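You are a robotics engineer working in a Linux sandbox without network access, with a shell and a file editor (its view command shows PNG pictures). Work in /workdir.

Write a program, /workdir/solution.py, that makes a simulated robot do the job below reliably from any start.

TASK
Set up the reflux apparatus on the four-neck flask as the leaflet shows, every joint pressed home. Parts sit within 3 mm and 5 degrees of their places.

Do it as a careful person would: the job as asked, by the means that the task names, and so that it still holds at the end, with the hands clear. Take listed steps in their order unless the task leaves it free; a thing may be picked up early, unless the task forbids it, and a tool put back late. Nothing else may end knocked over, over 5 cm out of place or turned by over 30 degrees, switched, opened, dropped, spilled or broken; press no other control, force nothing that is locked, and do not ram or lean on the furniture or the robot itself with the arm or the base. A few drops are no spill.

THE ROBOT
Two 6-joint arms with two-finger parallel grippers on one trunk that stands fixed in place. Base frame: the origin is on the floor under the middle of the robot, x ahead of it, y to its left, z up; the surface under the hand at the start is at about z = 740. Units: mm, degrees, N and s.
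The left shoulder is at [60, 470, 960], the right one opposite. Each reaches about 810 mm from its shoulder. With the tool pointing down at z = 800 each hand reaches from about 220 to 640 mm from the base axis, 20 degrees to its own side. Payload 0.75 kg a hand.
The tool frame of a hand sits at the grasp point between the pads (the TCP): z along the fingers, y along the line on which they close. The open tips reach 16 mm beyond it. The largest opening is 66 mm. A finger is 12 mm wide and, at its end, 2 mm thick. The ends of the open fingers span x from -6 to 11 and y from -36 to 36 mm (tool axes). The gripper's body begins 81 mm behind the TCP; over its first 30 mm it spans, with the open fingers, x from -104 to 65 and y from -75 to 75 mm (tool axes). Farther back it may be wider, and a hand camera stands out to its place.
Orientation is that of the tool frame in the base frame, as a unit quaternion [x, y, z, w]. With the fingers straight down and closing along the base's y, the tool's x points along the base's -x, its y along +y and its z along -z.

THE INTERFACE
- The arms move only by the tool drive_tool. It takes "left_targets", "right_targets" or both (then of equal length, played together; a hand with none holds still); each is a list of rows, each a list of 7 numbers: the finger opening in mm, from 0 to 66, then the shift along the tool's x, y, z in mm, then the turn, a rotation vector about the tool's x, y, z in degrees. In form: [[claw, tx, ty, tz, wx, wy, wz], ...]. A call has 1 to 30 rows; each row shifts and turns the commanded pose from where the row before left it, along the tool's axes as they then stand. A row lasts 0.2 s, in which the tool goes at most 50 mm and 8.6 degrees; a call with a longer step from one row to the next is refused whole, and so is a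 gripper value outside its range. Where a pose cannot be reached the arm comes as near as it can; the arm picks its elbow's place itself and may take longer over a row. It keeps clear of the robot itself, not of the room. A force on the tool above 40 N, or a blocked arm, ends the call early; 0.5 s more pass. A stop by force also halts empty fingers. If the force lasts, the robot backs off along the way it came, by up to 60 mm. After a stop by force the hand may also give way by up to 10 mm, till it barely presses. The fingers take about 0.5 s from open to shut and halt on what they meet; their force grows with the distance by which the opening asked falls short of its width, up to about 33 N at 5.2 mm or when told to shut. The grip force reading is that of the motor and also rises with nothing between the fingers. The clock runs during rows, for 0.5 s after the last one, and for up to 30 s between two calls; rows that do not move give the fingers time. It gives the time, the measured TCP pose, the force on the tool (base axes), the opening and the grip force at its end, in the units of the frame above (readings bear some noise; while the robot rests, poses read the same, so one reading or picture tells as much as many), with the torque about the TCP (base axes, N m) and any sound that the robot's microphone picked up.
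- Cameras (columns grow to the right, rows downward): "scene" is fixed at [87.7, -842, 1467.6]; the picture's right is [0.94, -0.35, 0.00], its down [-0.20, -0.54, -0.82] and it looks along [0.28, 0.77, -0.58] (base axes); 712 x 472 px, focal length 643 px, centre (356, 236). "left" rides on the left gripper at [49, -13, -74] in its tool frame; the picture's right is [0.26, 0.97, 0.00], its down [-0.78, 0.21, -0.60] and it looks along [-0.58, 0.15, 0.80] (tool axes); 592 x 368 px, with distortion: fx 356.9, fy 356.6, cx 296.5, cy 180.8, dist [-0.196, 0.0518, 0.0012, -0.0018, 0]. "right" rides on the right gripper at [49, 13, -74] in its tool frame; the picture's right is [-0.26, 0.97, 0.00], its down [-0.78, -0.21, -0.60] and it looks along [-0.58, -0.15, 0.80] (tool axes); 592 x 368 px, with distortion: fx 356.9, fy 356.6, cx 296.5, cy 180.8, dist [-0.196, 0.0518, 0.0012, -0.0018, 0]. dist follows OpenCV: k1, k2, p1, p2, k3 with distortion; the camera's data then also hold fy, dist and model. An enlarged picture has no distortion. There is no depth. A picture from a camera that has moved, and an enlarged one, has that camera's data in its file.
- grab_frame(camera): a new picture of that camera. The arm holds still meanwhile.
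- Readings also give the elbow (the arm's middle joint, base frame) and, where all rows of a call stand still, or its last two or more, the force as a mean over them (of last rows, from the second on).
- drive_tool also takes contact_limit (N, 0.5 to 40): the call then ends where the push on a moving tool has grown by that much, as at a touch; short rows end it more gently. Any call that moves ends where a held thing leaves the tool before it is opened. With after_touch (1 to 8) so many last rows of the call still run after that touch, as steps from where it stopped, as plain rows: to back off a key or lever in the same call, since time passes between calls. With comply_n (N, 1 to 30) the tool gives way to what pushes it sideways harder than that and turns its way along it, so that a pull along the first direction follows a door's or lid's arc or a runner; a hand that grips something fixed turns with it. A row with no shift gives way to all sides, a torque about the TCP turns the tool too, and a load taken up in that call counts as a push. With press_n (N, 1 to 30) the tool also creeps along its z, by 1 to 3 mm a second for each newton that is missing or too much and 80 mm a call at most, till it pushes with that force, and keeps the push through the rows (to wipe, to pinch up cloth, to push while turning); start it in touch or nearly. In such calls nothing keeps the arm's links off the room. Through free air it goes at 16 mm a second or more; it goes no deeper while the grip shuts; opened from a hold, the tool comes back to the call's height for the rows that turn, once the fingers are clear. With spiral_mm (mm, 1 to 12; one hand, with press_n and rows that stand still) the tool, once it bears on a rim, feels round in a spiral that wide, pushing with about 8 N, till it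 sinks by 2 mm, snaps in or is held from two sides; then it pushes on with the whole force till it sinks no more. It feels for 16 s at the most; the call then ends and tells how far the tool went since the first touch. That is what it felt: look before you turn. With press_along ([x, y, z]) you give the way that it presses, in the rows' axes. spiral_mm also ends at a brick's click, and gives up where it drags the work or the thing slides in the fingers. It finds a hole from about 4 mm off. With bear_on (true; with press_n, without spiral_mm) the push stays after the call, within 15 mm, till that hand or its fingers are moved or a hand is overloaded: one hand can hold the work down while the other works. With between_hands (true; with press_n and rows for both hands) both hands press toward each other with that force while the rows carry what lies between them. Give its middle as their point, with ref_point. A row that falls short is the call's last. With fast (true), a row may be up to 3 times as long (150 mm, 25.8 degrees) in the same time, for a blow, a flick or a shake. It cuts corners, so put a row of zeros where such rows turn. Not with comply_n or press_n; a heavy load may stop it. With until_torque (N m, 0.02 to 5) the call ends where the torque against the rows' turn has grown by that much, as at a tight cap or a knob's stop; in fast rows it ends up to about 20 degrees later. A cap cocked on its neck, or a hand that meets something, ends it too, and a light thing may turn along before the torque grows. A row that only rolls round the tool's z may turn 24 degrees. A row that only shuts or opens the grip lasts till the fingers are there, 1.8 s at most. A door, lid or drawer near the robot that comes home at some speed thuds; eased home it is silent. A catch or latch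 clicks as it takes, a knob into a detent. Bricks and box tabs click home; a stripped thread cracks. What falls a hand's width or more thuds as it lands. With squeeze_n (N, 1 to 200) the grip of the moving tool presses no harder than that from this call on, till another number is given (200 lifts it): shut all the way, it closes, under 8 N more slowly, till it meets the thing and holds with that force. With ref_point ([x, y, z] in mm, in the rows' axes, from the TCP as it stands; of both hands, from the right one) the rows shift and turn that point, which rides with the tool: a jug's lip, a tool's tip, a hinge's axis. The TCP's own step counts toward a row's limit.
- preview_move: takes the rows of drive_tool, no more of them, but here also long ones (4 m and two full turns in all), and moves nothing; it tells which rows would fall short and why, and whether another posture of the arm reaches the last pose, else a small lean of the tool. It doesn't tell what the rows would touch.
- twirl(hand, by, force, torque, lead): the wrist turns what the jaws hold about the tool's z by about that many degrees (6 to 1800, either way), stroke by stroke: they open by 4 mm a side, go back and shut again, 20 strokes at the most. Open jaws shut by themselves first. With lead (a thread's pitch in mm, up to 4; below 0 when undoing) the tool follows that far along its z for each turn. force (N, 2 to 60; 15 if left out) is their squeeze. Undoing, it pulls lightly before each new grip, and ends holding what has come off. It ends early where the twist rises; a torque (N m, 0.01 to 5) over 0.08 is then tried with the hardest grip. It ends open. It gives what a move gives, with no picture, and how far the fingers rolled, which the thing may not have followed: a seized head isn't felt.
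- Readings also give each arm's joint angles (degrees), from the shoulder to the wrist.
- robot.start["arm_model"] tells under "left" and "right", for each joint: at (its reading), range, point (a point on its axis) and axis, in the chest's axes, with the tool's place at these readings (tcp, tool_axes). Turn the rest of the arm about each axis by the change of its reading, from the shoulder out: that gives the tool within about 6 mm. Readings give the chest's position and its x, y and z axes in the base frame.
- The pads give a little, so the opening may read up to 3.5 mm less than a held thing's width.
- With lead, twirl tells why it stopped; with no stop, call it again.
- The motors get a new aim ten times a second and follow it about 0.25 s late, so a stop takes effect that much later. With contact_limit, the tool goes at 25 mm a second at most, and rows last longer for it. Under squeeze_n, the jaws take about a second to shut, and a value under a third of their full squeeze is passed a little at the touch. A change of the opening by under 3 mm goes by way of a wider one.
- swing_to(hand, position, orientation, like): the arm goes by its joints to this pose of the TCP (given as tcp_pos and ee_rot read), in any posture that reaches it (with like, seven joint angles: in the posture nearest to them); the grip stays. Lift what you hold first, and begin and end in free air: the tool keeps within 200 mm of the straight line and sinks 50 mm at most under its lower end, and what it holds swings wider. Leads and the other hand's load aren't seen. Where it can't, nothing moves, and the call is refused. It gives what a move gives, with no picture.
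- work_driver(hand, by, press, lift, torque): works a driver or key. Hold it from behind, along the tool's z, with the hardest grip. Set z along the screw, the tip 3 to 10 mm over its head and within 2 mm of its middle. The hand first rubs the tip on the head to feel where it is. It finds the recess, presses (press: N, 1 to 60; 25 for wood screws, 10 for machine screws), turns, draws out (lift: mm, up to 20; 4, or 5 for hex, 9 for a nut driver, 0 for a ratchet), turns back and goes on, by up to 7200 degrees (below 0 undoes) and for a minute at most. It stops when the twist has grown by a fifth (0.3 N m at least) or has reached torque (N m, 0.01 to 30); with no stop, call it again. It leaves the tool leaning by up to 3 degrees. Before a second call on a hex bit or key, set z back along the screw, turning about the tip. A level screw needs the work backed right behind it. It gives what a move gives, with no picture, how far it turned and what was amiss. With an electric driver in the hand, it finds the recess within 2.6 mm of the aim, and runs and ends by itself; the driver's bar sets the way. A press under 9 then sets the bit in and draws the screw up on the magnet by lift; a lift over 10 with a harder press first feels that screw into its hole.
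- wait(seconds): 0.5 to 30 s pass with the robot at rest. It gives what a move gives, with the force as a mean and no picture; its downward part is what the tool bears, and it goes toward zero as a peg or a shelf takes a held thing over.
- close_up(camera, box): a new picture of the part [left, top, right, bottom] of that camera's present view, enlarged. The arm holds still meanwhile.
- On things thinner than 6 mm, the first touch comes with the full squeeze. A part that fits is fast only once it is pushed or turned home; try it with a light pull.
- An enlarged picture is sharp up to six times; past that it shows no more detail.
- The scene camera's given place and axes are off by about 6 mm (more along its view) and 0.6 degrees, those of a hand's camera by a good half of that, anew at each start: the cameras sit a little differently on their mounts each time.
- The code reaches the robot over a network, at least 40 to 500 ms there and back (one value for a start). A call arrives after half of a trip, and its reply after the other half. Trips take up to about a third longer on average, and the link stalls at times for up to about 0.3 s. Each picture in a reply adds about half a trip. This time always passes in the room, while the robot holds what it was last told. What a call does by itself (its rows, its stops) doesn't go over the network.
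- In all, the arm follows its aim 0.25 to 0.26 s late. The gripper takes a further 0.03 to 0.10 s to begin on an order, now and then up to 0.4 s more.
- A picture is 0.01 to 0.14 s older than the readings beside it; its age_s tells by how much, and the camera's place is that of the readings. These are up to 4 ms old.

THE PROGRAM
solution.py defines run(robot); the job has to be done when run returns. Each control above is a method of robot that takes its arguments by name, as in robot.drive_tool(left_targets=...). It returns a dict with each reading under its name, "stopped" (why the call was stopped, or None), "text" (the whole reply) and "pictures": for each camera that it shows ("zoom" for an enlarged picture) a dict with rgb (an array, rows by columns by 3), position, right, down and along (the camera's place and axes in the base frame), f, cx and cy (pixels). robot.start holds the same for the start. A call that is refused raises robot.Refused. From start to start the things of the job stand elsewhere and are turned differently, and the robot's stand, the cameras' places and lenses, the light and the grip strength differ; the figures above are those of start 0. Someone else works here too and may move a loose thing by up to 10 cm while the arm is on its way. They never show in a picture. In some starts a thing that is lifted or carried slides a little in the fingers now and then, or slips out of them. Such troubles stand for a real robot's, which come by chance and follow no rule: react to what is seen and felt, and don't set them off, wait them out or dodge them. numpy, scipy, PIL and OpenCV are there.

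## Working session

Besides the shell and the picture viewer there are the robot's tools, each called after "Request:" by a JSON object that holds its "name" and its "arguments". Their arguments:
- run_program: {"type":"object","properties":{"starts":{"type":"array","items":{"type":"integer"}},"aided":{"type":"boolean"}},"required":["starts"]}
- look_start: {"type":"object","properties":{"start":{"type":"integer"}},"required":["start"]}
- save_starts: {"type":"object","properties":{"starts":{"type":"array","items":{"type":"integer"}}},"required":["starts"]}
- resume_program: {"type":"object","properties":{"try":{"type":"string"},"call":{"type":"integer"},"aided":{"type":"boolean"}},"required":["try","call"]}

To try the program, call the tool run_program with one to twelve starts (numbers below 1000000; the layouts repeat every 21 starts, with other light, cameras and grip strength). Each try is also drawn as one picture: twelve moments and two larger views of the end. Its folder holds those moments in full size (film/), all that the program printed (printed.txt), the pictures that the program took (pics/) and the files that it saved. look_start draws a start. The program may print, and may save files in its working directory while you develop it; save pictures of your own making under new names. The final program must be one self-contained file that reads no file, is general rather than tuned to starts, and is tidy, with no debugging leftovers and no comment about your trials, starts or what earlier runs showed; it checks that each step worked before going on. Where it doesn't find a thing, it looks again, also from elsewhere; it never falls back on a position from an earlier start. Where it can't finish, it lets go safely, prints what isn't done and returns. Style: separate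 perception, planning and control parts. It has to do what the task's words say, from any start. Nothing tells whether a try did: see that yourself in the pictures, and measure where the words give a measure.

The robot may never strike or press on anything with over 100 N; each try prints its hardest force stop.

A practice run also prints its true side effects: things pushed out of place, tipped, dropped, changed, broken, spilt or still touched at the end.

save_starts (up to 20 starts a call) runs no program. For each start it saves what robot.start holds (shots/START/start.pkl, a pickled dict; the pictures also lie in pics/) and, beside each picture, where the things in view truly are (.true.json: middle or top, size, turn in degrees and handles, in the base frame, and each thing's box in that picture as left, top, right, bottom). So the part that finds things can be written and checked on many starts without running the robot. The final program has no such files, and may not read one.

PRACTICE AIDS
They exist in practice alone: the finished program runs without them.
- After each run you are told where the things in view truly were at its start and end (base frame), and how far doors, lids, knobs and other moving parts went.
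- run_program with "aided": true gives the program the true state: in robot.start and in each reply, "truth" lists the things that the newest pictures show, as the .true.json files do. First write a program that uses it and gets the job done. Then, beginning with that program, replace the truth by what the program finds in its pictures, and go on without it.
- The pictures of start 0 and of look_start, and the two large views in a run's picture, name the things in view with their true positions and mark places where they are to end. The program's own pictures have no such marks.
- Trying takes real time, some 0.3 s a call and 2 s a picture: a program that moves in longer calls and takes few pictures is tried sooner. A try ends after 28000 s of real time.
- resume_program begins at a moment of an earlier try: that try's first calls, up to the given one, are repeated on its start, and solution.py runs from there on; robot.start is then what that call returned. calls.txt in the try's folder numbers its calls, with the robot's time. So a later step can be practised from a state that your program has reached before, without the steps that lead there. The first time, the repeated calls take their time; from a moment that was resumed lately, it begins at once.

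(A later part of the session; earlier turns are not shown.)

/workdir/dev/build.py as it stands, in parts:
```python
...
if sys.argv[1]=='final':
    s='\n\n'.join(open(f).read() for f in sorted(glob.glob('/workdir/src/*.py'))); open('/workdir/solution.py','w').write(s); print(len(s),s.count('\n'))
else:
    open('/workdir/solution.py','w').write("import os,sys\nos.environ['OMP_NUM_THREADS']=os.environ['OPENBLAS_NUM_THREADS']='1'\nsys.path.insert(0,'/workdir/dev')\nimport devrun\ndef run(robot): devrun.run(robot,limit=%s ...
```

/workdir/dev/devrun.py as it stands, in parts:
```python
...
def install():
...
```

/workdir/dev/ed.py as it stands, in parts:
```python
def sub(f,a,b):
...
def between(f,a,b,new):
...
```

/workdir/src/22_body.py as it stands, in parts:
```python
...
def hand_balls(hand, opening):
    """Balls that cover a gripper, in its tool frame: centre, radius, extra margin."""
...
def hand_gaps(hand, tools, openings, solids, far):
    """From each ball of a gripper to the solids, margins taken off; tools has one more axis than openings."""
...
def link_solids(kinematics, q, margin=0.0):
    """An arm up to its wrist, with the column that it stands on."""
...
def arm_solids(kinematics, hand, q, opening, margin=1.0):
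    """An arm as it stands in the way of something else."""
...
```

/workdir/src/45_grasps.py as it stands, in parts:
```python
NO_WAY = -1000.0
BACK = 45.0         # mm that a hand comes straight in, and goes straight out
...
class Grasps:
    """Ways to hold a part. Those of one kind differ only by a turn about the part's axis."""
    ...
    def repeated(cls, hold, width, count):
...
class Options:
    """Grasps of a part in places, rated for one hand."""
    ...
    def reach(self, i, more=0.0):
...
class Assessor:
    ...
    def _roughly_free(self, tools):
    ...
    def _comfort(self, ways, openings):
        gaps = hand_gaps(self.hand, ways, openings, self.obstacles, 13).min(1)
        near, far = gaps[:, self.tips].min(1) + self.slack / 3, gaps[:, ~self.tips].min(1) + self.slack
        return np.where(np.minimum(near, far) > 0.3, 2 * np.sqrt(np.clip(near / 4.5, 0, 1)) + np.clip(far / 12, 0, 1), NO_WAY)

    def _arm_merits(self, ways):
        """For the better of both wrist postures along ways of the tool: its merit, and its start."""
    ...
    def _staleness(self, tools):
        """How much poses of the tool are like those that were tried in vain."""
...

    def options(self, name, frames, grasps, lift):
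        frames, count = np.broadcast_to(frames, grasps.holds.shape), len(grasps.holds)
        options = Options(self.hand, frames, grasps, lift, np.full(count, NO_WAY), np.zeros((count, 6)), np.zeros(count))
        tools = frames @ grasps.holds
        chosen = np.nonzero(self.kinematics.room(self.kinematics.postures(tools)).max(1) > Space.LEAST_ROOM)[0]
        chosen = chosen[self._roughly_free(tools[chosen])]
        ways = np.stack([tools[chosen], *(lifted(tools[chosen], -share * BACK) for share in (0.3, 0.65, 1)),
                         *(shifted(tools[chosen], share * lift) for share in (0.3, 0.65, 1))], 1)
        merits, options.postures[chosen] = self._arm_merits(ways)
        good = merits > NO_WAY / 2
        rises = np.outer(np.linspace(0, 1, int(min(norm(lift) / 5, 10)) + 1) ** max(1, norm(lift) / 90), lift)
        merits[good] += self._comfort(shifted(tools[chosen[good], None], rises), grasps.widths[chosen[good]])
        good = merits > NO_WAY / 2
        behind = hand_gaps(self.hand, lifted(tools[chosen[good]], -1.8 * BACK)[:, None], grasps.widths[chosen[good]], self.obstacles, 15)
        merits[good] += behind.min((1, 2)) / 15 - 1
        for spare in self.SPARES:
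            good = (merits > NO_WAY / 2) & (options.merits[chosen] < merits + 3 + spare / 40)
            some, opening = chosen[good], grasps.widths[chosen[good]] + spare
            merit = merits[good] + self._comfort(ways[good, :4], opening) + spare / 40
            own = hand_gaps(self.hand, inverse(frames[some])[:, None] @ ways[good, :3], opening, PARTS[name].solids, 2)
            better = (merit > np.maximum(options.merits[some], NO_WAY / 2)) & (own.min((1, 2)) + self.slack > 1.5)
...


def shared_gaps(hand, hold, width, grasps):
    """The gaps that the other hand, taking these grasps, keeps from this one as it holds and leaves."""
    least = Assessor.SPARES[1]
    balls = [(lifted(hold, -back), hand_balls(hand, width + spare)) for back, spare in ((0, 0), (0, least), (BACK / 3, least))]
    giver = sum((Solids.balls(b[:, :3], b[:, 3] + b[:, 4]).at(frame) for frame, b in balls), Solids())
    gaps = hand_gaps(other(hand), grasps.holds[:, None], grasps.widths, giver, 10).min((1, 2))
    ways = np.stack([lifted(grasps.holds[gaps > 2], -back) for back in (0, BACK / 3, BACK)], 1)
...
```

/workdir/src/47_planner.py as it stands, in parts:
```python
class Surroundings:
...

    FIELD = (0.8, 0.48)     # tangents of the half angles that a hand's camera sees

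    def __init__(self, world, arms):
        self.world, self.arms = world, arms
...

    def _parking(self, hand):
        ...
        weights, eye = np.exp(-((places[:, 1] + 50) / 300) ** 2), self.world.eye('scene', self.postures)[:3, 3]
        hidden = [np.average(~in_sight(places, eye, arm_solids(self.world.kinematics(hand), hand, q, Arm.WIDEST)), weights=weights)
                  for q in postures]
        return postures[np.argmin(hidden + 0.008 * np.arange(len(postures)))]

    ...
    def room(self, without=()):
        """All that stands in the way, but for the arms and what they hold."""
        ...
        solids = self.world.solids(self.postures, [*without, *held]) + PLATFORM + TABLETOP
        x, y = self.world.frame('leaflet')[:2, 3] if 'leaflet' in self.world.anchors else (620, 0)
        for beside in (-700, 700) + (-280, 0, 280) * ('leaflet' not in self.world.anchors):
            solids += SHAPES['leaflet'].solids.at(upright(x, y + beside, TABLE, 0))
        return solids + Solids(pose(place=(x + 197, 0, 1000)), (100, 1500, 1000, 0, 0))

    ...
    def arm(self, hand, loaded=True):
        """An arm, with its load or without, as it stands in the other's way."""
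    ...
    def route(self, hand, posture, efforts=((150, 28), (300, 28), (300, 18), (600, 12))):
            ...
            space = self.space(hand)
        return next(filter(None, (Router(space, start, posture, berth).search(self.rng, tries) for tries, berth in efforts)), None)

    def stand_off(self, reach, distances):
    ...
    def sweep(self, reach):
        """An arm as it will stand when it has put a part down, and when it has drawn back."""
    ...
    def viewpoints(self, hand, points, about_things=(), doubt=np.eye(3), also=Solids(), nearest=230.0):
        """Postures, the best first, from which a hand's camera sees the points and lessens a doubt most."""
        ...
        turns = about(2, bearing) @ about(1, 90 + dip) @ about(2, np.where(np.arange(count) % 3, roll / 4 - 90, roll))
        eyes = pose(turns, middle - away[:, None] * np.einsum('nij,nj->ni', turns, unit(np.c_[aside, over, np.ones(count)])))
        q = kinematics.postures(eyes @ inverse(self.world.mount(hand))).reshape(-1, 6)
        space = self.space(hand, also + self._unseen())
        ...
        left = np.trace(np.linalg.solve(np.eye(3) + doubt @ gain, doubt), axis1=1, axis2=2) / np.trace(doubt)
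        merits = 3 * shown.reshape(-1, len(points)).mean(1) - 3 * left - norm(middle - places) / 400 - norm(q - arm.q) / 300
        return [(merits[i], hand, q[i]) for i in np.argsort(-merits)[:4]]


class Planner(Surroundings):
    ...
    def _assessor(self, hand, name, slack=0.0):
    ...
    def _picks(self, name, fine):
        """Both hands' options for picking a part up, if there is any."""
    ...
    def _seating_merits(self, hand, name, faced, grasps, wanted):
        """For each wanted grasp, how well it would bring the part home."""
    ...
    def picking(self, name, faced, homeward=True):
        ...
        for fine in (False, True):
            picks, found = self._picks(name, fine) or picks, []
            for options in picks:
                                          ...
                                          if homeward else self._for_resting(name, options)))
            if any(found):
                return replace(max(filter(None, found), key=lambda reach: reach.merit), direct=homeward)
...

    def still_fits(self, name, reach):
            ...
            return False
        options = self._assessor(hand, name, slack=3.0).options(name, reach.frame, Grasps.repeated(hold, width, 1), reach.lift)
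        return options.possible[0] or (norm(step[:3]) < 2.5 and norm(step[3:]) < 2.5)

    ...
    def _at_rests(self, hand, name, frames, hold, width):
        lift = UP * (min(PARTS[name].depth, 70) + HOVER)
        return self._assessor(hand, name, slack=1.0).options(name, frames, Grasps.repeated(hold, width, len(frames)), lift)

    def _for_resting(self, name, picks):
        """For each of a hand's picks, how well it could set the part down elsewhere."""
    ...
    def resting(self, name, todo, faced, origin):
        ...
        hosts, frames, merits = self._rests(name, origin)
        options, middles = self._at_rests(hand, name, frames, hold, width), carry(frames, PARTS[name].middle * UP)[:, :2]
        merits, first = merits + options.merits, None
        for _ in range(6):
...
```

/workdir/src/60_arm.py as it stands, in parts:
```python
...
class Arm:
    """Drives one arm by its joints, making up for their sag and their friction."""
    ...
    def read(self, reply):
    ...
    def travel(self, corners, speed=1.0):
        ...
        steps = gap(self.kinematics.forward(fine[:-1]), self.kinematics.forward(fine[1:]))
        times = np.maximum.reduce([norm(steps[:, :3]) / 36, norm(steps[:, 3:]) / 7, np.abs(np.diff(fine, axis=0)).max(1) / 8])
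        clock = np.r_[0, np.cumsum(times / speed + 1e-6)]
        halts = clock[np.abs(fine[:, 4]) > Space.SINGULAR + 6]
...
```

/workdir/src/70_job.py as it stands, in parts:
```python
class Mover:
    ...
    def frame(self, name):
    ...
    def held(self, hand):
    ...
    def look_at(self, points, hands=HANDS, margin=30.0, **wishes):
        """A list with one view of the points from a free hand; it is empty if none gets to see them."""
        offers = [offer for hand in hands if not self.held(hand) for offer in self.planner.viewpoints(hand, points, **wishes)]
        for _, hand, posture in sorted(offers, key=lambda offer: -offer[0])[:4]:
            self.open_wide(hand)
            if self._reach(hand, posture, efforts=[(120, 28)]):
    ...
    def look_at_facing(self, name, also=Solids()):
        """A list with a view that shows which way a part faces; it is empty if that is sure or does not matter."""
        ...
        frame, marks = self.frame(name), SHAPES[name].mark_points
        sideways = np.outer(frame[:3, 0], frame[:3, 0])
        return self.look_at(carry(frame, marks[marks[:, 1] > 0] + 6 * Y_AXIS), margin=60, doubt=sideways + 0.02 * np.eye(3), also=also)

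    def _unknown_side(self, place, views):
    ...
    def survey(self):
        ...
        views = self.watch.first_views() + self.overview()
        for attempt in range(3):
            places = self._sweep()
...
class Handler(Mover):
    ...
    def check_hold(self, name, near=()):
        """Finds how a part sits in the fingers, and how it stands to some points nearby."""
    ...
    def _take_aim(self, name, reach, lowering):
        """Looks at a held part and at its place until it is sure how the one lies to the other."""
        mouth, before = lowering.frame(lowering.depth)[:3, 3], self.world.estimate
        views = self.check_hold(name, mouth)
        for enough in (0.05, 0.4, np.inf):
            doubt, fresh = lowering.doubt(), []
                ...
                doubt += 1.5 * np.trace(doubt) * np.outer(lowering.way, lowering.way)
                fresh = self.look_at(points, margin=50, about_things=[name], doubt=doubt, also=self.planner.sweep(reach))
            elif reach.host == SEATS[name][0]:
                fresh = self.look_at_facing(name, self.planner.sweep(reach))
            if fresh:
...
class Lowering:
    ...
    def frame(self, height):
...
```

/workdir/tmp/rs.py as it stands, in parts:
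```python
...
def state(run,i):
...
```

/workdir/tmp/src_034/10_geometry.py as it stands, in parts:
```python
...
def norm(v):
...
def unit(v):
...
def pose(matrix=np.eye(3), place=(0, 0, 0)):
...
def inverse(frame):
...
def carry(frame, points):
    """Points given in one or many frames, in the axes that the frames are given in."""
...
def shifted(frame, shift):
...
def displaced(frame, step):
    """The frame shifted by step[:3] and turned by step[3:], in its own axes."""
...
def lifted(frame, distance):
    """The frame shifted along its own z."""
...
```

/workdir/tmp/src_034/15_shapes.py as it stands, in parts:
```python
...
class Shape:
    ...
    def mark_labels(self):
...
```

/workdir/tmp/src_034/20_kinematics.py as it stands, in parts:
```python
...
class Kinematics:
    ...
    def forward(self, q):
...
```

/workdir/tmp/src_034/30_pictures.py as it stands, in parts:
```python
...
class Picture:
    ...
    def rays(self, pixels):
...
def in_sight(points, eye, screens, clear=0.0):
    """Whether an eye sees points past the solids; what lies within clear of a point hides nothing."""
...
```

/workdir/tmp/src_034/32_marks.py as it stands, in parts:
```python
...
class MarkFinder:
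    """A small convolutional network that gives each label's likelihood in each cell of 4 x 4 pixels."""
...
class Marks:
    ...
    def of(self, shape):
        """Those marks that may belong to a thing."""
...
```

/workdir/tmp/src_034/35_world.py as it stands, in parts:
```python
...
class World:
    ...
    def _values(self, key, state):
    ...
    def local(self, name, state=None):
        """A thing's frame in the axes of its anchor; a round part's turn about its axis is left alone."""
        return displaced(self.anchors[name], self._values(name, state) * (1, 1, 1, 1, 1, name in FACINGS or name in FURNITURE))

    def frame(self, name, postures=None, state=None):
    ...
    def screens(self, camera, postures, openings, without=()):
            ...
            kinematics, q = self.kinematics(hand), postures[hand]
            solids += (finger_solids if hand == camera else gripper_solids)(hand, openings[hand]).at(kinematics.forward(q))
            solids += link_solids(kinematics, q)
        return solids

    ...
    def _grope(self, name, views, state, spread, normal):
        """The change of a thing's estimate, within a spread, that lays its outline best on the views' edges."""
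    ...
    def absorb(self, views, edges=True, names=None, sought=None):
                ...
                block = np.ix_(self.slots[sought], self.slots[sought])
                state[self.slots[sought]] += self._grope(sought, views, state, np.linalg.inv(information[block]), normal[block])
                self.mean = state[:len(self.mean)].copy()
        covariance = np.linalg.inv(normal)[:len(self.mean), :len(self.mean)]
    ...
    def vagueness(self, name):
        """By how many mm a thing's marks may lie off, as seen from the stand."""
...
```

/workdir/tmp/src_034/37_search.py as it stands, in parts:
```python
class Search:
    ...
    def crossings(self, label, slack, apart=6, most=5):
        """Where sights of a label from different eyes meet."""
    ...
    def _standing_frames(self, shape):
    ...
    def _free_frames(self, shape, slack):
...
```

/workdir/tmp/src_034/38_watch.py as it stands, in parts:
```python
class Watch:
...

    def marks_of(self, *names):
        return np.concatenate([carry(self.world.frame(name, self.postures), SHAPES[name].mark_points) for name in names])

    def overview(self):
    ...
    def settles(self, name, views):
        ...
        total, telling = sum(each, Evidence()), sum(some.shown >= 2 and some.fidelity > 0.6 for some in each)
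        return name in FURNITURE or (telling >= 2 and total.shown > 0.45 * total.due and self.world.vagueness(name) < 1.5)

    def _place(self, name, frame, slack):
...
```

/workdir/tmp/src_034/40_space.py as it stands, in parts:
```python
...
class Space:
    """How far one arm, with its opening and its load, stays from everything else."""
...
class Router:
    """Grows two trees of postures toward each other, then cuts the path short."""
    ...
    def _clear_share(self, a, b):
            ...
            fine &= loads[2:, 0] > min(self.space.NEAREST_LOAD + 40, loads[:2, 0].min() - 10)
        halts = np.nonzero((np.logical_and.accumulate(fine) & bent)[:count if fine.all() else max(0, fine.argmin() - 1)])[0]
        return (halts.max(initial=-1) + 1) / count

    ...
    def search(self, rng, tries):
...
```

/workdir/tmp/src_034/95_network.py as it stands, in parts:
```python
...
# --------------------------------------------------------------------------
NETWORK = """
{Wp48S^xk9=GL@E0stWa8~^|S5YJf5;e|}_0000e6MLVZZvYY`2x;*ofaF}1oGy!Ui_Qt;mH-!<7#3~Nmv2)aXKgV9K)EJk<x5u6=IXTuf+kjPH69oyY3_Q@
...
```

```bash
. /workdir/env.sh; cd /workdir; cat src/30_pictures.py src/32_marks.py src/37_search.py; awk 'length>120{print FILENAME":"FNR": "length}' src/[0-8]*.py | tr '\n' ' '
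```

```text
# --------------------------------------------------------------------------
# Perception: pictures
# --------------------------------------------------------------------------
class Picture:
    """A picture with its lens. Points and rays are in the camera's frame; a ray is (x / z, y / z)."""

    def __init__(self, camera, data):
        self.camera, self.rgb = camera, data['rgb']
        self.size = np.array(self.rgb.shape[1::-1])
        self.focal = np.array([data['f'], data.get('fy', data['f'])])
        self.centre = np.array([data['cx'], data['cy']])
        self.lens = np.array(data.get('dist', np.zeros(5)), float)
        axes = np.column_stack([data['right'], data['down'], data['along']])
        self.stated = pose(Rotation.from_matrix(axes).as_matrix(), data['position'])

    def _bend(self, rays):
        k1, k2, p1, p2, _ = self.lens
        x, y, square = rays[..., 0], rays[..., 1], (rays ** 2).sum(-1)
        skew = np.stack([2 * p1 * x * y + p2 * (square + 2 * x * x), 2 * p2 * x * y + p1 * (square + 2 * y * y)], -1)
        return rays * (k1 * square + k2 * square ** 2)[..., None] + skew

    def pixels(self, points):
        rays = points[..., :2] / np.maximum(points[..., 2:], 1e-3)
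        return (rays + self._bend(np.clip(rays, -1.3, 1.3))) * self.focal + self.centre

    def rays(self, pixels):
        rays = bent = (pixels - self.centre) / self.focal
        for _ in range(12):
            rays = bent - self._bend(rays)
        return rays

    def shows(self, points, border=0.0):
        pixels = self.pixels(points)
        return (points[..., 2] > 20) & ((pixels > border) & (pixels < self.size - border)).all(-1)

    @cached_property
    def tones(self):
        """Smoothed colours on a scale on which the grain is even."""
        return 22 * np.sqrt(cv2.GaussianBlur(self.rgb.astype('f4'), (0, 0), 0.7) + 10)

    def profiles(self, pixels, along, steps):
        """The slopes of the picture across each given pixel and direction, at evenly spaced steps."""
        grid = (pixels - 0.5)[:, None, None] + (along[:, ::-1] * [1, -1])[:, None, None] * steps[:, None, None]
        grid = (grid + along[:, None, None] * [[-1.5], [0], [1.5]]).reshape(len(pixels), -1, 2).astype('f4')
        tones = cv2.remap(self.tones, grid, None, cv2.INTER_LINEAR, borderMode=cv2.BORDER_REPLICATE)
        return norm(np.gradient(tones.reshape(len(pixels), -1, 3, 3).mean(2), steps, axis=1)) / np.sqrt(3)

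    def edges_near(self, pixels, along, reach):
        """The best edge within reach across each given pixel and direction, and how clear it is."""
        steps = np.arange(-int(2 * reach.max()) - 3, int(2 * reach.max()) + 4) / 2
        slope, share = self.profiles(pixels, along, steps), steps / reach[:, None]
        merit = crests(slope) * (np.abs(share) <= 1)
        row, best = np.arange(len(pixels)), (merit * np.exp(-1.4 * share ** 2))[:, 1:-1].argmax(1) + 1
        before, here, after = (slope[row, best + k] for k in (-1, 0, 1))
        offset = steps[best] + np.clip((before - after) / np.minimum(before - 2 * here + after, -1e-6) / 4, -0.5, 0.5)
        return pixels + offset[:, None] * along[:, ::-1] * [1, -1], clarity_of(merit[row, best])


def crests(slopes):
    """Rows of slopes with only their peaks left."""
    return np.minimum(slopes, 15) * (slopes > np.roll(slopes, 1, 1)) * (slopes >= np.roll(slopes, -1, 1))


def clarity_of(slope):
    return np.clip((slope - 1.5) / 5, 0, 1)


def in_sight(points, eye, screens, clear=0.0):
    """Whether an eye sees points past the solids; what lies within clear of a point hides nothing."""
    along = unit(eye - points)
    return ~screens.cut(points + clear * along, eye - 25 * along)


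def visible_outline(picture, eye, shape, frame, screens):
    """Points on a thing's edges that a picture shows, and their directions, in the thing's frame."""
    relative = inverse(eye) @ frame
    points, directions = shape.outline(inverse(relative)[:3, 3])
    shown = picture.shows(carry(relative, points), 5)
    shown[shown] = in_sight(carry(frame, points[shown]), eye[:3, 3], screens)
    return points[shown], directions[shown]


def trace(picture, relative, points, directions, reach):
    """Seeks a thing's edges within reach mm: where each was found, how clearly, and at what share of the reach."""
    seen = carry(relative, points)
    pixels, ahead = picture.pixels(seen), picture.pixels(seen + 0.1 * directions @ relative[:3, :3].T)
    reach = np.maximum(reach * picture.focal[0] / seen[:, 2], min(1.5, 1.7 * reach))
    found, clarity = picture.edges_near(pixels, unit(ahead - pixels), reach)
    return found, clarity, norm(found - pixels) / reach


def edge_lines(picture, relative, points, directions, reach):
    """Finds a thing's edges within reach mm. A line holds a point of the thing, and the normal,
    the offset and the weight of the line of rays on which that point was seen."""
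    seen = carry(relative, points)
    ahead = seen + 0.1 * directions @ relative[:3, :3].T
    found, clarity, share = trace(picture, relative, points, directions, reach)
    noise = np.hypot(0.5 / picture.focal[0], 0.15 / seen[:, 2])
    normals = unit(ahead[:, :2] / ahead[:, 2:] - seen[:, :2] / seen[:, 2:])[:, ::-1] * [1, -1]
    return np.c_[points, normals, (picture.rays(found) * normals).sum(1), clarity / (1 + 8 * share ** 2) / noise ** 2 / 10]


class EdgeMap:
    """The edges that a picture has on both sides of a thing's outline, for trying many poses at little cost."""

    REACH = 14.0    # mm
    BINS = 141

    def __init__(self, picture, relative, points, directions):
        seen = carry(relative, points)
        pixels, scale = picture.pixels(seen), picture.focal[0] / seen[:, 2:]
        along = unit(picture.pixels(seen + 0.1 * directions @ relative[:3, :3].T) - pixels)
        moved = picture.pixels(carry(displaced(relative, 0.1 * np.eye(6)), points)) - pixels
        self.slopes = 10 * (moved * along[:, ::-1] * [1, -1]).sum(-1) / scale.T
        steps = np.arange(-int(2 * self.REACH * scale.max()), int(2 * self.REACH * scale.max()) + 1) / 2
        clarity = clarity_of(crests(picture.profiles(pixels, along, steps))).astype('f4')
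        row, step = np.nonzero(clarity)
        bins = np.rint((steps[step] / scale[row, 0] / self.REACH + 1) * (self.BINS // 2)).astype(int)
        self.edges = np.zeros((len(points), self.BINS + 2), 'f4')
        np.maximum.at(self.edges, (row, np.clip(bins, -1, self.BINS) + 1), clarity[row, step])

    def merits(self, moves, slack):
        """How many points of the outline come within slack mm of an edge, for moves of the thing in its own axes."""
        pitch = self.REACH / (self.BINS // 2)
        near = np.zeros_like(self.edges)
        for shift in range(-int(2 * slack / pitch), int(2 * slack / pitch) + 1):
            near = np.maximum(near, np.roll(self.edges, shift, 1) * np.float32(np.exp(-0.5 * (shift * pitch / slack) ** 2)))
        near -= near.mean(1, keepdims=True)
        near[:, [0, -1]] = 0
        bins = np.clip(np.rint((moves @ self.slopes) / pitch).astype(int) + self.BINS // 2 + 1, 0, self.BINS + 1)
        return near[np.arange(len(near)), bins].sum(1)
# --------------------------------------------------------------------------
# Perception: marks
# --------------------------------------------------------------------------
class MarkFinder:
    """A small convolutional network that gives each label's likelihood in each cell of 4 x 4 pixels."""

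    LEVELS = (1.0, 0.62, 0.38, 0.24)    # reductions at which a picture is searched
    COARSEST, FINEST = 0.55, 1.6        # pixels for each mm, between which marks are found

    def __init__(self):
        packed = np.load(io.BytesIO(lzma.decompress(base64.b85decode(''.join(NETWORK.split())))))
        arrays = [packed[name] for name in packed.files]
        self.layers = [(weights * scales.astype('f4'), bias.astype('f4'))
                       for weights, (scales, bias) in zip(arrays[::2], arrays[1::2])]

    def _likelihoods(self, rgb):
        layers = iter(self.layers)

        def convolve(x):
            weights, bias = next(layers)
            size = len(weights)
            padded = np.pad(x, [(size // 2, size // 2)] * 2 + [(0, 0)])
            return bias + sum(padded[i:i + x.shape[0], j:j + x.shape[1]] @ weights[i, j]
                              for i in range(size) for j in range(size))

        def layer(x):
            return convolve(np.maximum(x, 0))

        def fold(x, k):
            rows, columns = x.shape[0] // k, x.shape[1] // k
            return x.reshape(rows, k, columns, -1).swapaxes(1, 2).reshape(rows, columns, -1)

        def unfold(x):
            return x.reshape(*x.shape[:2], 2, -1).swapaxes(1, 2).reshape(2 * x.shape[0], 2 * x.shape[1], -1)

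        rgb = np.pad(rgb, [(0, -rgb.shape[0] % 32), (0, -rgb.shape[1] % 32), (0, 0)], constant_values=100)
        x = convolve(fold(0.35 * (np.sqrt(rgb.astype('f4')) - 10), 4))
        x, finer = x + layer(x), []
        for _ in range(3):
            finer.append(x)
            x = layer(fold(x, 2))
            x = x + layer(x)
            x = x + layer(x)
        while finer:
            x = finer.pop() + unfold(layer(x))
            x = x + layer(x)
        return 1 / (1 + np.exp(-np.clip(layer(layer(x)), -20, 20)))

    def find(self, picture):
        found, near = [], np.arange(-2, 3)
        for level in self.LEVELS:
            chance = self._likelihoods(cv2.resize(picture.rgb, None, fx=level, fy=level, interpolation=cv2.INTER_AREA))
            row, column, label = np.nonzero((chance > 0.2) & (chance == cv2.dilate(chance, np.ones((3, 3), 'u1'))))
            around = np.pad(chance, [(2, 2), (2, 2), (0, 0)])[
                row[:, None, None] + 2 + near[:, None], column[:, None, None] + 2 + near, label[:, None, None]] ** 2
            cells = np.c_[column, row] + np.c_[around.sum(1) @ near, around.sum(2) @ near] / around.sum((1, 2))[:, None]
            rays = picture.rays((cells + 0.5) * 4 / level)
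            found.append(np.c_[label, rays, chance[row, column, label], np.full(len(label), level)])
        found = np.concatenate(found)
        return Marks(found[:, 0].astype(int), found[:, 1:3], found[:, 3], found[:, 4], picture.focal[0])


@dataclass
class Marks:
    """The marks that were found in one picture."""
    labels: np.ndarray
    rays: np.ndarray
    scores: np.ndarray
    levels: np.ndarray
    focal: float

    def of(self, shape):
        """Those marks that may belong to a thing."""
        own = np.isin(self.labels, shape.mark_labels)
        return Marks(self.labels[own], self.rays[own], self.scores[own], self.levels[own], self.focal)

    def misses(self, shape, relative):
        """The pixels between each mark of a thing and each found mark that may be it, and the pixels for each mm."""
        seen = carry(relative, shape.mark_points)[..., None, :]
        scale = self.focal / np.maximum(seen[..., 2], 30)
        serves = (scale * self.levels < MarkFinder.FINEST) & ((scale * self.levels > MarkFinder.COARSEST) | (self.levels == 1))
        apart = norm(seen[..., :2] * scale[..., None] - self.rays * self.focal)
        return np.where(serves & (shape.mark_labels[:, None] == self.labels) & (seen[..., 2] > 30), apart, np.inf), scale

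    def merits(self, shape, relative, slack):
        """How well each found mark fits each mark of a thing, whose place is slack mm in doubt."""
        apart, scale = self.misses(shape, relative)
        apart /= np.hypot(3 / self.levels, np.reshape(slack, (-1, 1)) * scale)
        merits = (apart < 3) * self.scores / (1 + apart ** 2)
        return merits * (merits >= merits.max(-2, keepdims=True))

    def lines(self, shape, relative, slack):
        """Two lines, as for edges, through each mark that fits the thing."""
        merits = self.merits(shape, relative, slack)
        mark, found = np.nonzero(merits > np.maximum(merits.max(1, keepdims=True, initial=0) - 1e-9, 0))
        weights = merits[mark, found] * (self.focal * self.levels[found] / 1.5) ** 2
        return np.concatenate([np.c_[shape.mark_points[mark], np.tile(normal, (len(mark), 1)),
                                     self.rays[found] @ normal, weights] for normal in np.eye(2)])

    def sights(self, label, eye):
        """Directions, in base axes, in which an eye found a label, and their scores."""
        chosen = np.nonzero(self.labels == label)[0]
        chosen = chosen[np.argsort(-self.scores[chosen])]
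        close = norm(self.rays[chosen, None] - self.rays[chosen]) * self.focal * self.levels[chosen, None] < 6
        chosen = chosen[~np.tril(close, -1).any(1)]
        return unit(np.c_[self.rays[chosen], np.ones(len(chosen))] @ eye[:3, :3].T), self.scores[chosen]


@dataclass
class View:
    """A picture with its marks, and both arms' postures and openings when it was taken."""
    picture: Picture
    marks: Marks
    postures: dict
    openings: dict
class Search:
    """Finds things anew from the marks in some views."""

    def __init__(self, world, views):
        self.world, self.views = world, views
        self.eyes = [world.eye(view.picture.camera, view.postures) for view in views]

    def _sights(self, label):
        """The eyes, directions and scores of all sights of a label."""
        rows = [np.zeros((0, 7))]
        for view, eye in zip(self.views, self.eyes):
            directions, scores = view.marks.sights(label, eye)
            rows.append(np.c_[np.tile(eye[:3, 3], (len(scores), 1)), directions, scores])
        rows = np.concatenate(rows)
        rows = rows[np.argsort(-rows[:, 6])[:80]]
        return rows[:, :3], rows[:, 3:6], rows[:, 6]

    @staticmethod
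    def _distinct(points, scores, apart, most):
        kept = []
        for i in np.argsort(-scores):
            x, y, z = points[i]
            if 150 < x < 800 and abs(y) < 900 and TABLE - 25 < z < 1400 and len(kept) < most:
                kept += [i] * all(norm(points[i] - points[j]) > apart for j in kept)
        return points[kept]

    def at_height(self, label, height, most=8):
        """Where sights of a label come down to a height."""
        eyes, directions, scores = self._sights(label)
        ways = (height - eyes[:, 2]) / np.minimum(directions[:, 2], -1e-3)
        return self._distinct(eyes + ways[:, None] * directions, scores * (ways > 0), 6, most)

    def crossings(self, label, slack, apart=6, most=5):
        """Where sights of a label from different eyes meet."""
        eyes, directions, scores = self._sights(label)
        a, b = np.triu_indices(len(eyes), 1)
        normals, between = np.cross(directions[a], directions[b]), eyes[b] - eyes[a]
        sines = np.maximum(norm(normals), 1e-6)
        ways = (np.cross(between, directions[b]) * normals).sum(1) / sines ** 2
        misses = (between * normals).sum(1) / sines
        points = eyes[a] + ways[:, None] * directions[a] + unit(normals) * misses[:, None] / 2
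        good = (sines > 0.12) & (ways > 50) & (np.abs(misses) < 2 * slack + 2)
        points = points[good]
        passes = norm(np.cross(points[:, None] - eyes, directions)) / (slack + 1)
        return self._distinct(points, (scores / (1 + passes ** 2)).sum(1) + sines[good], apart, most)

    def _standing_frames(self, shape):
        places = [self.at_height(label, TABLE + point[2]) for label, point in zip(shape.mark_labels, shape.mark_points)]
        for (here, a), (there, b) in itertools.combinations(zip(places, shape.mark_points), 2):
            length = norm((b - a)[:2])
            for first, second in itertools.product(here, there):
                if length > 45 and abs(norm((second - first)[:2]) - length) < 6 + 0.1 * length:
                    turn = about(2, heading(second - first) - heading(b - a))
                    yield pose(turn, (first + second - turn @ (a + b)) / 2)
        for here, a in zip(places, shape.mark_points) if shape.name == 'leaflet' else ():
            yield from pose(place=here - a)

    def _free_frames(self, shape, slack):
        central = [(self.crossings(label, slack), point[2]) for label, point in
                   zip(shape.mark_labels, shape.mark_points) if not point[:2].any()]
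        rolls = np.arange(0, 360, 15) if shape.name in FACINGS else [0]
        for (here, a), (there, b) in itertools.combinations(central, 2):
            for first, second in itertools.product(here, there):
                if abs(norm(second - first) - abs(b - a)) < 3 + 2 * slack:
                    frame = frame_along((first + second) / 2, (second - first) * np.sign(b - a))
                    yield from lifted(frame, -(a + b) / 2) @ pose(about(2, rolls))

    def candidates(self, name, slack, least=2.0):
        """Distinct frames that a thing's marks support, the best first."""
        shape = SHAPES[name]
        frames = np.reshape([*(self._free_frames(shape, slack) if name in PARTS else self._standing_frames(shape))], (-1, 4, 4))
        if name != 'stand':
            aside = np.abs(frames[:, 1, 3] - self.world.frame('stand')[1, 3])
            frames = frames[(aside < 210) & (frames[:, 0, 0] > 0.98) if name == 'leaflet' else aside < 520]
        support = sum(np.concatenate([view.marks.of(shape).merits(shape, inverse(eye) @ some, slack).max(2, initial=0).sum(1)
                                      for some in np.array_split(frames, len(frames) // 100 + 1)])
                      for view, eye in zip(self.views, self.eyes)) if len(frames) else np.zeros(0)
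        ends, kept = carry(frames, shape.mark_points[:2]), []
        for i in np.argsort(-support):
            if support[i] > least and len(kept) < 3:
                kept += [i] * all(norm(ends[i] - ends[j]).max() > 12 for j in kept)
        return frames[kept]

    def hints(self, name):
        """Places at which single sights suggest a thing."""
        places = [self.at_height(label, TABLE + 0.7 * point[2] + 5, 2)
                  for label, point in zip(SHAPES[name].mark_labels, SHAPES[name].mark_points)]
        places = np.concatenate(places)
        return self._distinct(places, (norm(places[:, None] - places) < 80).sum(1), 100, 3)

    def clutter(self, postures):
        """Solids for the things nearby that are not of the job."""
        known, solids = self.world.solids(postures), Solids()
        tray = [(place, 88, 15) for place in self.at_height(LABELS.index('tray'), TABLE + 14)]
        others = [(place, 42, max(place[2] - TABLE, 15)) for place in self.crossings(LABELS.index('clutter'), 5, 25, 14)]
        for place, radius, height in tray + others:
            if height < 100 and known.distance(place, far=80) > 55:
                solids += Solids(upright(*place[:2], TABLE + height, 0), (radius, -1, height, 0, 0))
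        return solids
src/30_pictures.py:100: 123 src/30_pictures.py:127: 124 src/32_marks.py:81: 127 src/32_marks.py:83: 121 src/35_world.py:128: 127 src/35_world.py:151: 123 src/35_world.py:232: 128 src/37_search.py:71: 128 src/37_search.py:75: 125 src/37_search.py:95: 121 src/38_watch.py:41: 121 src/38_watch.py:64: 122 src/40_space.py:74: 124 src/45_grasps.py:107: 126 src/45_grasps.py:131: 121 src/45_grasps.py:142: 137 src/45_grasps.py:158: 127 src/47_planner.py:18: 131 src/47_planner.py:62: 131 src/47_planner.py:89: 125 src/47_planner.py:103: 124 src/47_planner.py:257: 123 src/47_planner.py:270: 127 src/47_planner.py:340: 123 src/47_planner.py:355: 121 src/60_arm.py:115: 126 src/70_job.py:57: 126 src/70_job.py:71: 135 src/70_job.py:318: 121 
```

```bash
. /workdir/env.sh; cd /workdir; cat > tmp/e4.py <<'EOF'
import sys; sys.path.insert(0,'/workdir/dev')
from ed import *
sub('src/30_pictures.py','''    return np.c_[points, normals, (picture.rays(found) * normals).sum(1), clarity / (1 + 8 * share ** 2) / noise ** 2 / 10]
''','''    weights = clarity / (1 + 8 * share ** 2) / noise ** 2 / 10
    return np.c_[points, normals, (picture.rays(found) * normals).sum(1), weights]
''')
sub('src/30_pictures.py','''            near = np.maximum(near, np.roll(self.edges, shift, 1) * np.float32(np.exp(-0.5 * (shift * pitch / slack) ** 2)))
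''','''            fade = np.float32(np.exp(-0.5 * (shift * pitch / slack) ** 2))
            near = np.maximum(near, np.roll(self.edges, shift, 1) * fade)
''')
between('src/32_marks.py','        serves = (scale','''

    def merits''','''        reduced = scale * self.levels
        serves = (reduced < MarkFinder.FINEST) & ((reduced > MarkFinder.COARSEST) | (self.levels == 1))
        serves &= (shape.mark_labels[:, None] == self.labels) & (seen[..., 2] > 30)
        return np.where(serves, norm(seen[..., :2] * scale[..., None] - self.rays * self.focal), np.inf), scale''')
sub('src/35_world.py','''        return displaced(self.anchors[name], self._values(name, state) * (1, 1, 1, 1, 1, name in FACINGS or name in FURNITURE))
''','''        turns = name in FACINGS or name in FURNITURE
        return displaced(self.anchors[name], self._values(name, state) * (1, 1, 1, 1, 1, turns))
''')
sub('src/35_world.py','''            solids += (finger_solids if hand == camera else gripper_solids)(hand, openings[hand]).at(kinematics.forward(q))
            solids += link_solids(kinematics, q)
''','''            gripper = (finger_solids if hand == camera else gripper_solids)(hand, openings[hand])
            solids += gripper.at(kinematics.forward(q)) + link_solids(kinematics, q)
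''')
sub('src/35_world.py','''                state[self.slots[sought]] += self._grope(sought, views, state, np.linalg.inv(information[block]), normal[block])
''','''                spread = np.linalg.inv(information[block])
                state[self.slots[sought]] += self._grope(sought, views, state, spread, normal[block])
''')
sub('src/37_search.py','''        frames = np.reshape([*(self._free_frames(shape, slack) if name in PARTS else self._standing_frames(shape))], (-1, 4, 4))
''','''        frames = self._free_frames(shape, slack) if name in PARTS else self._standing_frames(shape)
        frames = np.reshape(list(frames), (-1, 4, 4))
''')
between('src/37_search.py','        support = sum(np.concatenate','        ends, kept','''        support = np.zeros(len(frames))
        for first, (view, eye) in itertools.product(range(0, len(frames), 100), zip(self.views, self.eyes)):
            merits = view.marks.of(shape).merits(shape, inverse(eye) @ frames[first:first + 100], slack)
            support[first:first + 100] += merits.max(2, initial=0).sum(1)
''')
sub('src/37_search.py','''        others = [(place, 42, max(place[2] - TABLE, 15)) for place in self.crossings(LABELS.index('clutter'), 5, 25, 14)]
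''','''        others = [(place, 42, max(place[2] - TABLE, 15))
                  for place in self.crossings(LABELS.index('clutter'), 5, 25, 14)]
''')
sub('src/38_watch.py','''        return np.concatenate([carry(self.world.frame(name, self.postures), SHAPES[name].mark_points) for name in names])
''','''        return carry(self.world.frame(name, self.postures), SHAPES[name].mark_points)
''')
sub('src/38_watch.py','def marks_of(self, *names):','def marks_of(self, name):')
sub('src/38_watch.py','''        return name in FURNITURE or (telling >= 2 and total.shown > 0.45 * total.due and self.world.vagueness(name) < 1.5)
''','''        well_seen = telling >= 2 and total.shown > 0.45 * total.due
        return name in FURNITURE or (well_seen and self.world.vagueness(name) < 1.5)
''')
sub('src/40_space.py','''        halts = np.nonzero((np.logical_and.accumulate(fine) & bent)[:count if fine.all() else max(0, fine.argmin() - 1)])[0]
''','''        halts = np.nonzero(bent[:count if fine.all() else max(0, fine.argmin() - 1)])[0]
''')
sub('src/45_grasps.py','''        return np.where(np.minimum(near, far) > 0.3, 2 * np.sqrt(np.clip(near / 4.5, 0, 1)) + np.clip(far / 12, 0, 1), NO_WAY)
''','''        comfort = 2 * np.sqrt(np.clip(near / 4.5, 0, 1)) + np.clip(far / 12, 0, 1)
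        return np.where(np.minimum(near, far) > 0.3, comfort, NO_WAY)
''')
between('src/45_grasps.py','    def options(self, name','''

def shared_gaps''','''    def _leaving(self, tools, widths, lift):
        """How freely a shut hand goes along the lift, and how much room it has behind."""
        rises = np.outer(np.linspace(0, 1, int(min(norm(lift) / 5, 10)) + 1) ** max(1, norm(lift) / 90), lift)
        behind = hand_gaps(self.hand, lifted(tools, -1.8 * BACK)[:, None], widths, self.obstacles, 15)
        return self._comfort(shifted(tools[:, None], rises), widths) + behind.min((1, 2)) / 15 - 1

    def options(self, name, frames, grasps, lift):
        count, kinematics = len(grasps.holds), self.kinematics
        frames, postures = np.broadcast_to(frames, grasps.holds.shape), np.zeros((count, 6))
        tools, best, openings = frames @ grasps.holds, np.full(count, NO_WAY), np.zeros(count)
        chosen = np.nonzero(kinematics.room(kinematics.postures(tools)).max(1) > Space.LEAST_ROOM)[0]
        chosen = chosen[self._roughly_free(tools[chosen])]
        ways = np.stack([tools[chosen], *(lifted(tools[chosen], -share * BACK) for share in (0.3, 0.65, 1)),
                         *(shifted(tools[chosen], share * lift) for share in (0.3, 0.65, 1))], 1)
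        merits, postures[chosen] = self._arm_merits(ways)
        good = merits > NO_WAY / 2
        merits[good] += self._leaving(tools[chosen[good]], grasps.widths[chosen[good]], lift)
        for spare in self.SPARES:
            good = (merits > NO_WAY / 2) & (best[chosen] < merits + 3 + spare / 40)
            some, opening = chosen[good], grasps.widths[chosen[good]] + spare
            merit = merits[good] + self._comfort(ways[good, :4], opening) + spare / 40
            own = hand_gaps(self.hand, inverse(frames[some])[:, None] @ ways[good, :3], opening, PARTS[name].solids, 2)
            better = (merit > np.maximum(best[some], NO_WAY / 2)) & (own.min((1, 2)) + self.slack > 1.5)
            best[some[better]], openings[some[better]] = merit[better], opening[better]
        return Options(self.hand, frames, grasps, lift, best - self._staleness(tools), postures, openings)
''')
sub('src/45_grasps.py','''    balls = [(lifted(hold, -back), hand_balls(hand, width + spare)) for back, spare in ((0, 0), (0, least), (BACK / 3, least))]
''','''    balls = [(lifted(hold, -back), hand_balls(hand, width + spare))
             for back, spare in ((0, 0), (0, least), (BACK / 3, least))]
''')
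sub('src/47_planner.py','''        hidden = [np.average(~in_sight(places, eye, arm_solids(self.world.kinematics(hand), hand, q, Arm.WIDEST)), weights=weights)
                  for q in postures]
''','''        screens = [arm_solids(self.world.kinematics(hand), hand, q, Arm.WIDEST) for q in postures]
        hidden = [np.average(~in_sight(places, eye, screen), weights=weights) for screen in screens]
''')
sub('src/47_planner.py','''        return next(filter(None, (Router(space, start, posture, berth).search(self.rng, tries) for tries, berth in efforts)), None)
''','''        routes = (Router(space, start, posture, berth).search(self.rng, tries) for tries, berth in efforts)
        return next(filter(None, routes), None)
''')
sub('src/47_planner.py','''        eyes = pose(turns, middle - away[:, None] * np.einsum('nij,nj->ni', turns, unit(np.c_[aside, over, np.ones(count)])))
''','''        sights = np.einsum('nij,nj->ni', turns, unit(np.c_[aside, over, np.ones(count)]))
        eyes = pose(turns, middle - away[:, None] * sights)
''')
sub('src/47_planner.py','''        merits = 3 * shown.reshape(-1, len(points)).mean(1) - 3 * left - norm(middle - places) / 400 - norm(q - arm.q) / 300
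''','''        merits = 3 * (shown.reshape(-1, len(points)).mean(1) - left)
        merits -= norm(middle - places) / 400 + norm(q - arm.q) / 300
''')
between('src/47_planner.py','            picks, found = self._picks','            if any(found):','''            picks = self._picks(name, fine) or picks
            found = [options.best(self._seating_merits(options.hand, name, faced, options.grasps, options.possible)
                                  if homeward else self._for_resting(name, options)) for options in picks]
''')
sub('src/47_planner.py','''        options = self._assessor(hand, name, slack=3.0).options(name, reach.frame, Grasps.repeated(hold, width, 1), reach.lift)
''','''        grasps = Grasps.repeated(hold, width, 1)
        options = self._assessor(hand, name, slack=3.0).options(name, reach.frame, grasps, reach.lift)
''')
sub('src/47_planner.py','''        return self._assessor(hand, name, slack=1.0).options(name, frames, Grasps.repeated(hold, width, len(frames)), lift)
''','''        grasps = Grasps.repeated(hold, width, len(frames))
        return self._assessor(hand, name, slack=1.0).options(name, frames, grasps, lift)
''')
sub('src/47_planner.py','''        options, middles = self._at_rests(hand, name, frames, hold, width), carry(frames, PARTS[name].middle * UP)[:, :2]
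''','''        options = self._at_rests(hand, name, frames, hold, width)
        middles = carry(frames, PARTS[name].middle * UP)[:, :2]
''')
sub('src/47_planner.py','''        x, y = self.world.frame('leaflet')[:2, 3] if 'leaflet' in self.world.anchors else (620, 0)
        for beside in (-700, 700) + (-280, 0, 280) * ('leaflet' not in self.world.anchors):
''','''        seen = 'leaflet' in self.world.anchors
        x, y = self.world.frame('leaflet')[:2, 3] if seen else (self.REAR, 0)
        for beside in (-700, 700) if seen else (-700, -280, 0, 280, 700):
''')
sub('src/47_planner.py','''camera sees
''','''camera sees
    REAR = 620.0            # until the leaflet is seen, the arms keep off a whole row of sheets this far ahead
''')
sub('src/60_arm.py','''        times = np.maximum.reduce([norm(steps[:, :3]) / 36, norm(steps[:, 3:]) / 7, np.abs(np.diff(fine, axis=0)).max(1) / 8])
''','''        swings = np.abs(np.diff(fine, axis=0)).max(1)
        times = np.maximum.reduce([norm(steps[:, :3]) / 36, norm(steps[:, 3:]) / 7, swings / 8])
''')
sub('src/70_job.py','''        offers = [offer for hand in hands if not self.held(hand) for offer in self.planner.viewpoints(hand, points, **wishes)]
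''','''        offers = [offer for hand in hands if not self.held(hand)
                  for offer in self.planner.viewpoints(hand, points, **wishes)]
''')
sub('src/70_job.py','''        sideways = np.outer(frame[:3, 0], frame[:3, 0])
        return self.look_at(carry(frame, marks[marks[:, 1] > 0] + 6 * Y_AXIS), margin=60, doubt=sideways + 0.02 * np.eye(3), also=also)
''','''        doubt = np.outer(frame[:3, 0], frame[:3, 0]) + 0.02 * np.eye(3)
        return self.look_at(carry(frame, marks[marks[:, 1] > 0] + 6 * Y_AXIS), margin=60, doubt=doubt, also=also)
''')
sub('src/70_job.py','''        mouth, before = lowering.frame(lowering.depth)[:3, 3], self.world.estimate
        views = self.check_hold(name, mouth)
''','''        mouth, before = lowering.frame(lowering.depth)[:3, 3], self.world.estimate
        views, swept = self.check_hold(name, mouth), self.planner.sweep(reach)
''')
sub('src/70_job.py','doubt=doubt, also=self.planner.sweep(reach))','doubt=doubt, also=swept)')
sub('src/70_job.py','self.look_at_facing(name, self.planner.sweep(reach))','self.look_at_facing(name, swept)')
EOF
python3 tmp/e4.py; grep -n "marks_of(" src/[0-8]*.py dev/*.py | grep -v "marks_of(name)"; awk 'length>120{print FILENAME":"FNR": "length}' src/[0-8]*.py; grep -n "X_AXIS" src/[0-8]*.py; python3 dev/build.py final; python3 - <<'EOF'
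import ast,re
s=open('/workdir/solution.py').read(); s=s[:s.index('NETWORK = """')]; t=ast.parse(s)
names=set()
for n in ast.walk(t):
    if isinstance(n,(ast.FunctionDef,ast.ClassDef)): names.add(n.name)
    if isinstance(n,ast.Name) and isinstance(n.ctx,ast.Store): names.add(n.id)
    if isinstance(n,ast.Attribute) and isinstance(n.ctx,ast.Store): names.add(n.attr)
    if isinstance(n,ast.alias): names.add(n.asname or n.name)
    if isinstance(n,ast.arg): names.add(n.arg)
print([n for n in names if len(re.findall(r'\b%s\b'%n,s))<2])
for f in ast.walk(t):
    if isinstance(f,ast.FunctionDef):
        st={n.id for n in ast.walk(f) if isinstance(n,ast.Name) and isinstance(n.ctx,ast.Store)}|{a.arg for a in f.args.args}; ld={n.id for n in ast.walk(f) if isinstance(n,ast.Name) and isinstance(n.ctx,ast.Load)}
        if st-ld-{'_','self'}: print(f.name,st-ld)
EOF
cat tmp/lab.log | tail -5
```

```text
src/38_watch.py:40:    def marks_of(self, name):
dev/labels.py:4:def marks_of(p,C,poses,other,bodies):
dev/labels.py:26:        out.append(dict(jpg=p.raw['jpg'],marks=marks_of(p,C,D['poses'],D['other'],screens_for(K,M,p,{},Solids(),C)),cam=p.camera))
src/10_geometry.py:4:X_AXIS, Y_AXIS, UP = np.eye(3)
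397877 4839
['X_AXIS', '__getitem__']
survey {'attempt'}
runs/029_start2035 101 104 held ok/bad, other ok/bad [ 40   2 438   5]
runs/029_start2038 125 128 held ok/bad, other ok/bad [ 49   8 413  57]
runs/029_start2039 84 87 held ok/bad, other ok/bad [  0   0 328   0]
```

```bash
. /workdir/env.sh; cd /workdir; sed -i 's/^X_AXIS, Y_AXIS, UP = np.eye(3)$/Y_AXIS, UP = np.eye(3)[1:]/' src/10_geometry.py; sed -i 's/        for attempt in range(3):/        for _ in range(3):/' src/70_job.py; grep -l X_AXIS dev/*.py tmp/*.py; python3 dev/dry.py - 5 7 | cut -c1-300; python3 dev/build.py dev 850 14; python3 -c "import sys; sys.path.insert(0,'/workdir/dev'); import devrun; devrun.install()"; tail -3 tmp/lab.log
```

```text
tmp/solution_031.py
5 ok 31s
7 ok 28s
runs/029_start2039 84 87 held ok/bad, other ok/bad [  0   0 328   0]
runs/029_start2046 88 91 held ok/bad, other ok/bad [ 33   6 354   1]
runs/029_start2048 94 97 held ok/bad, other ok/bad [ 39   0 385  19]
```

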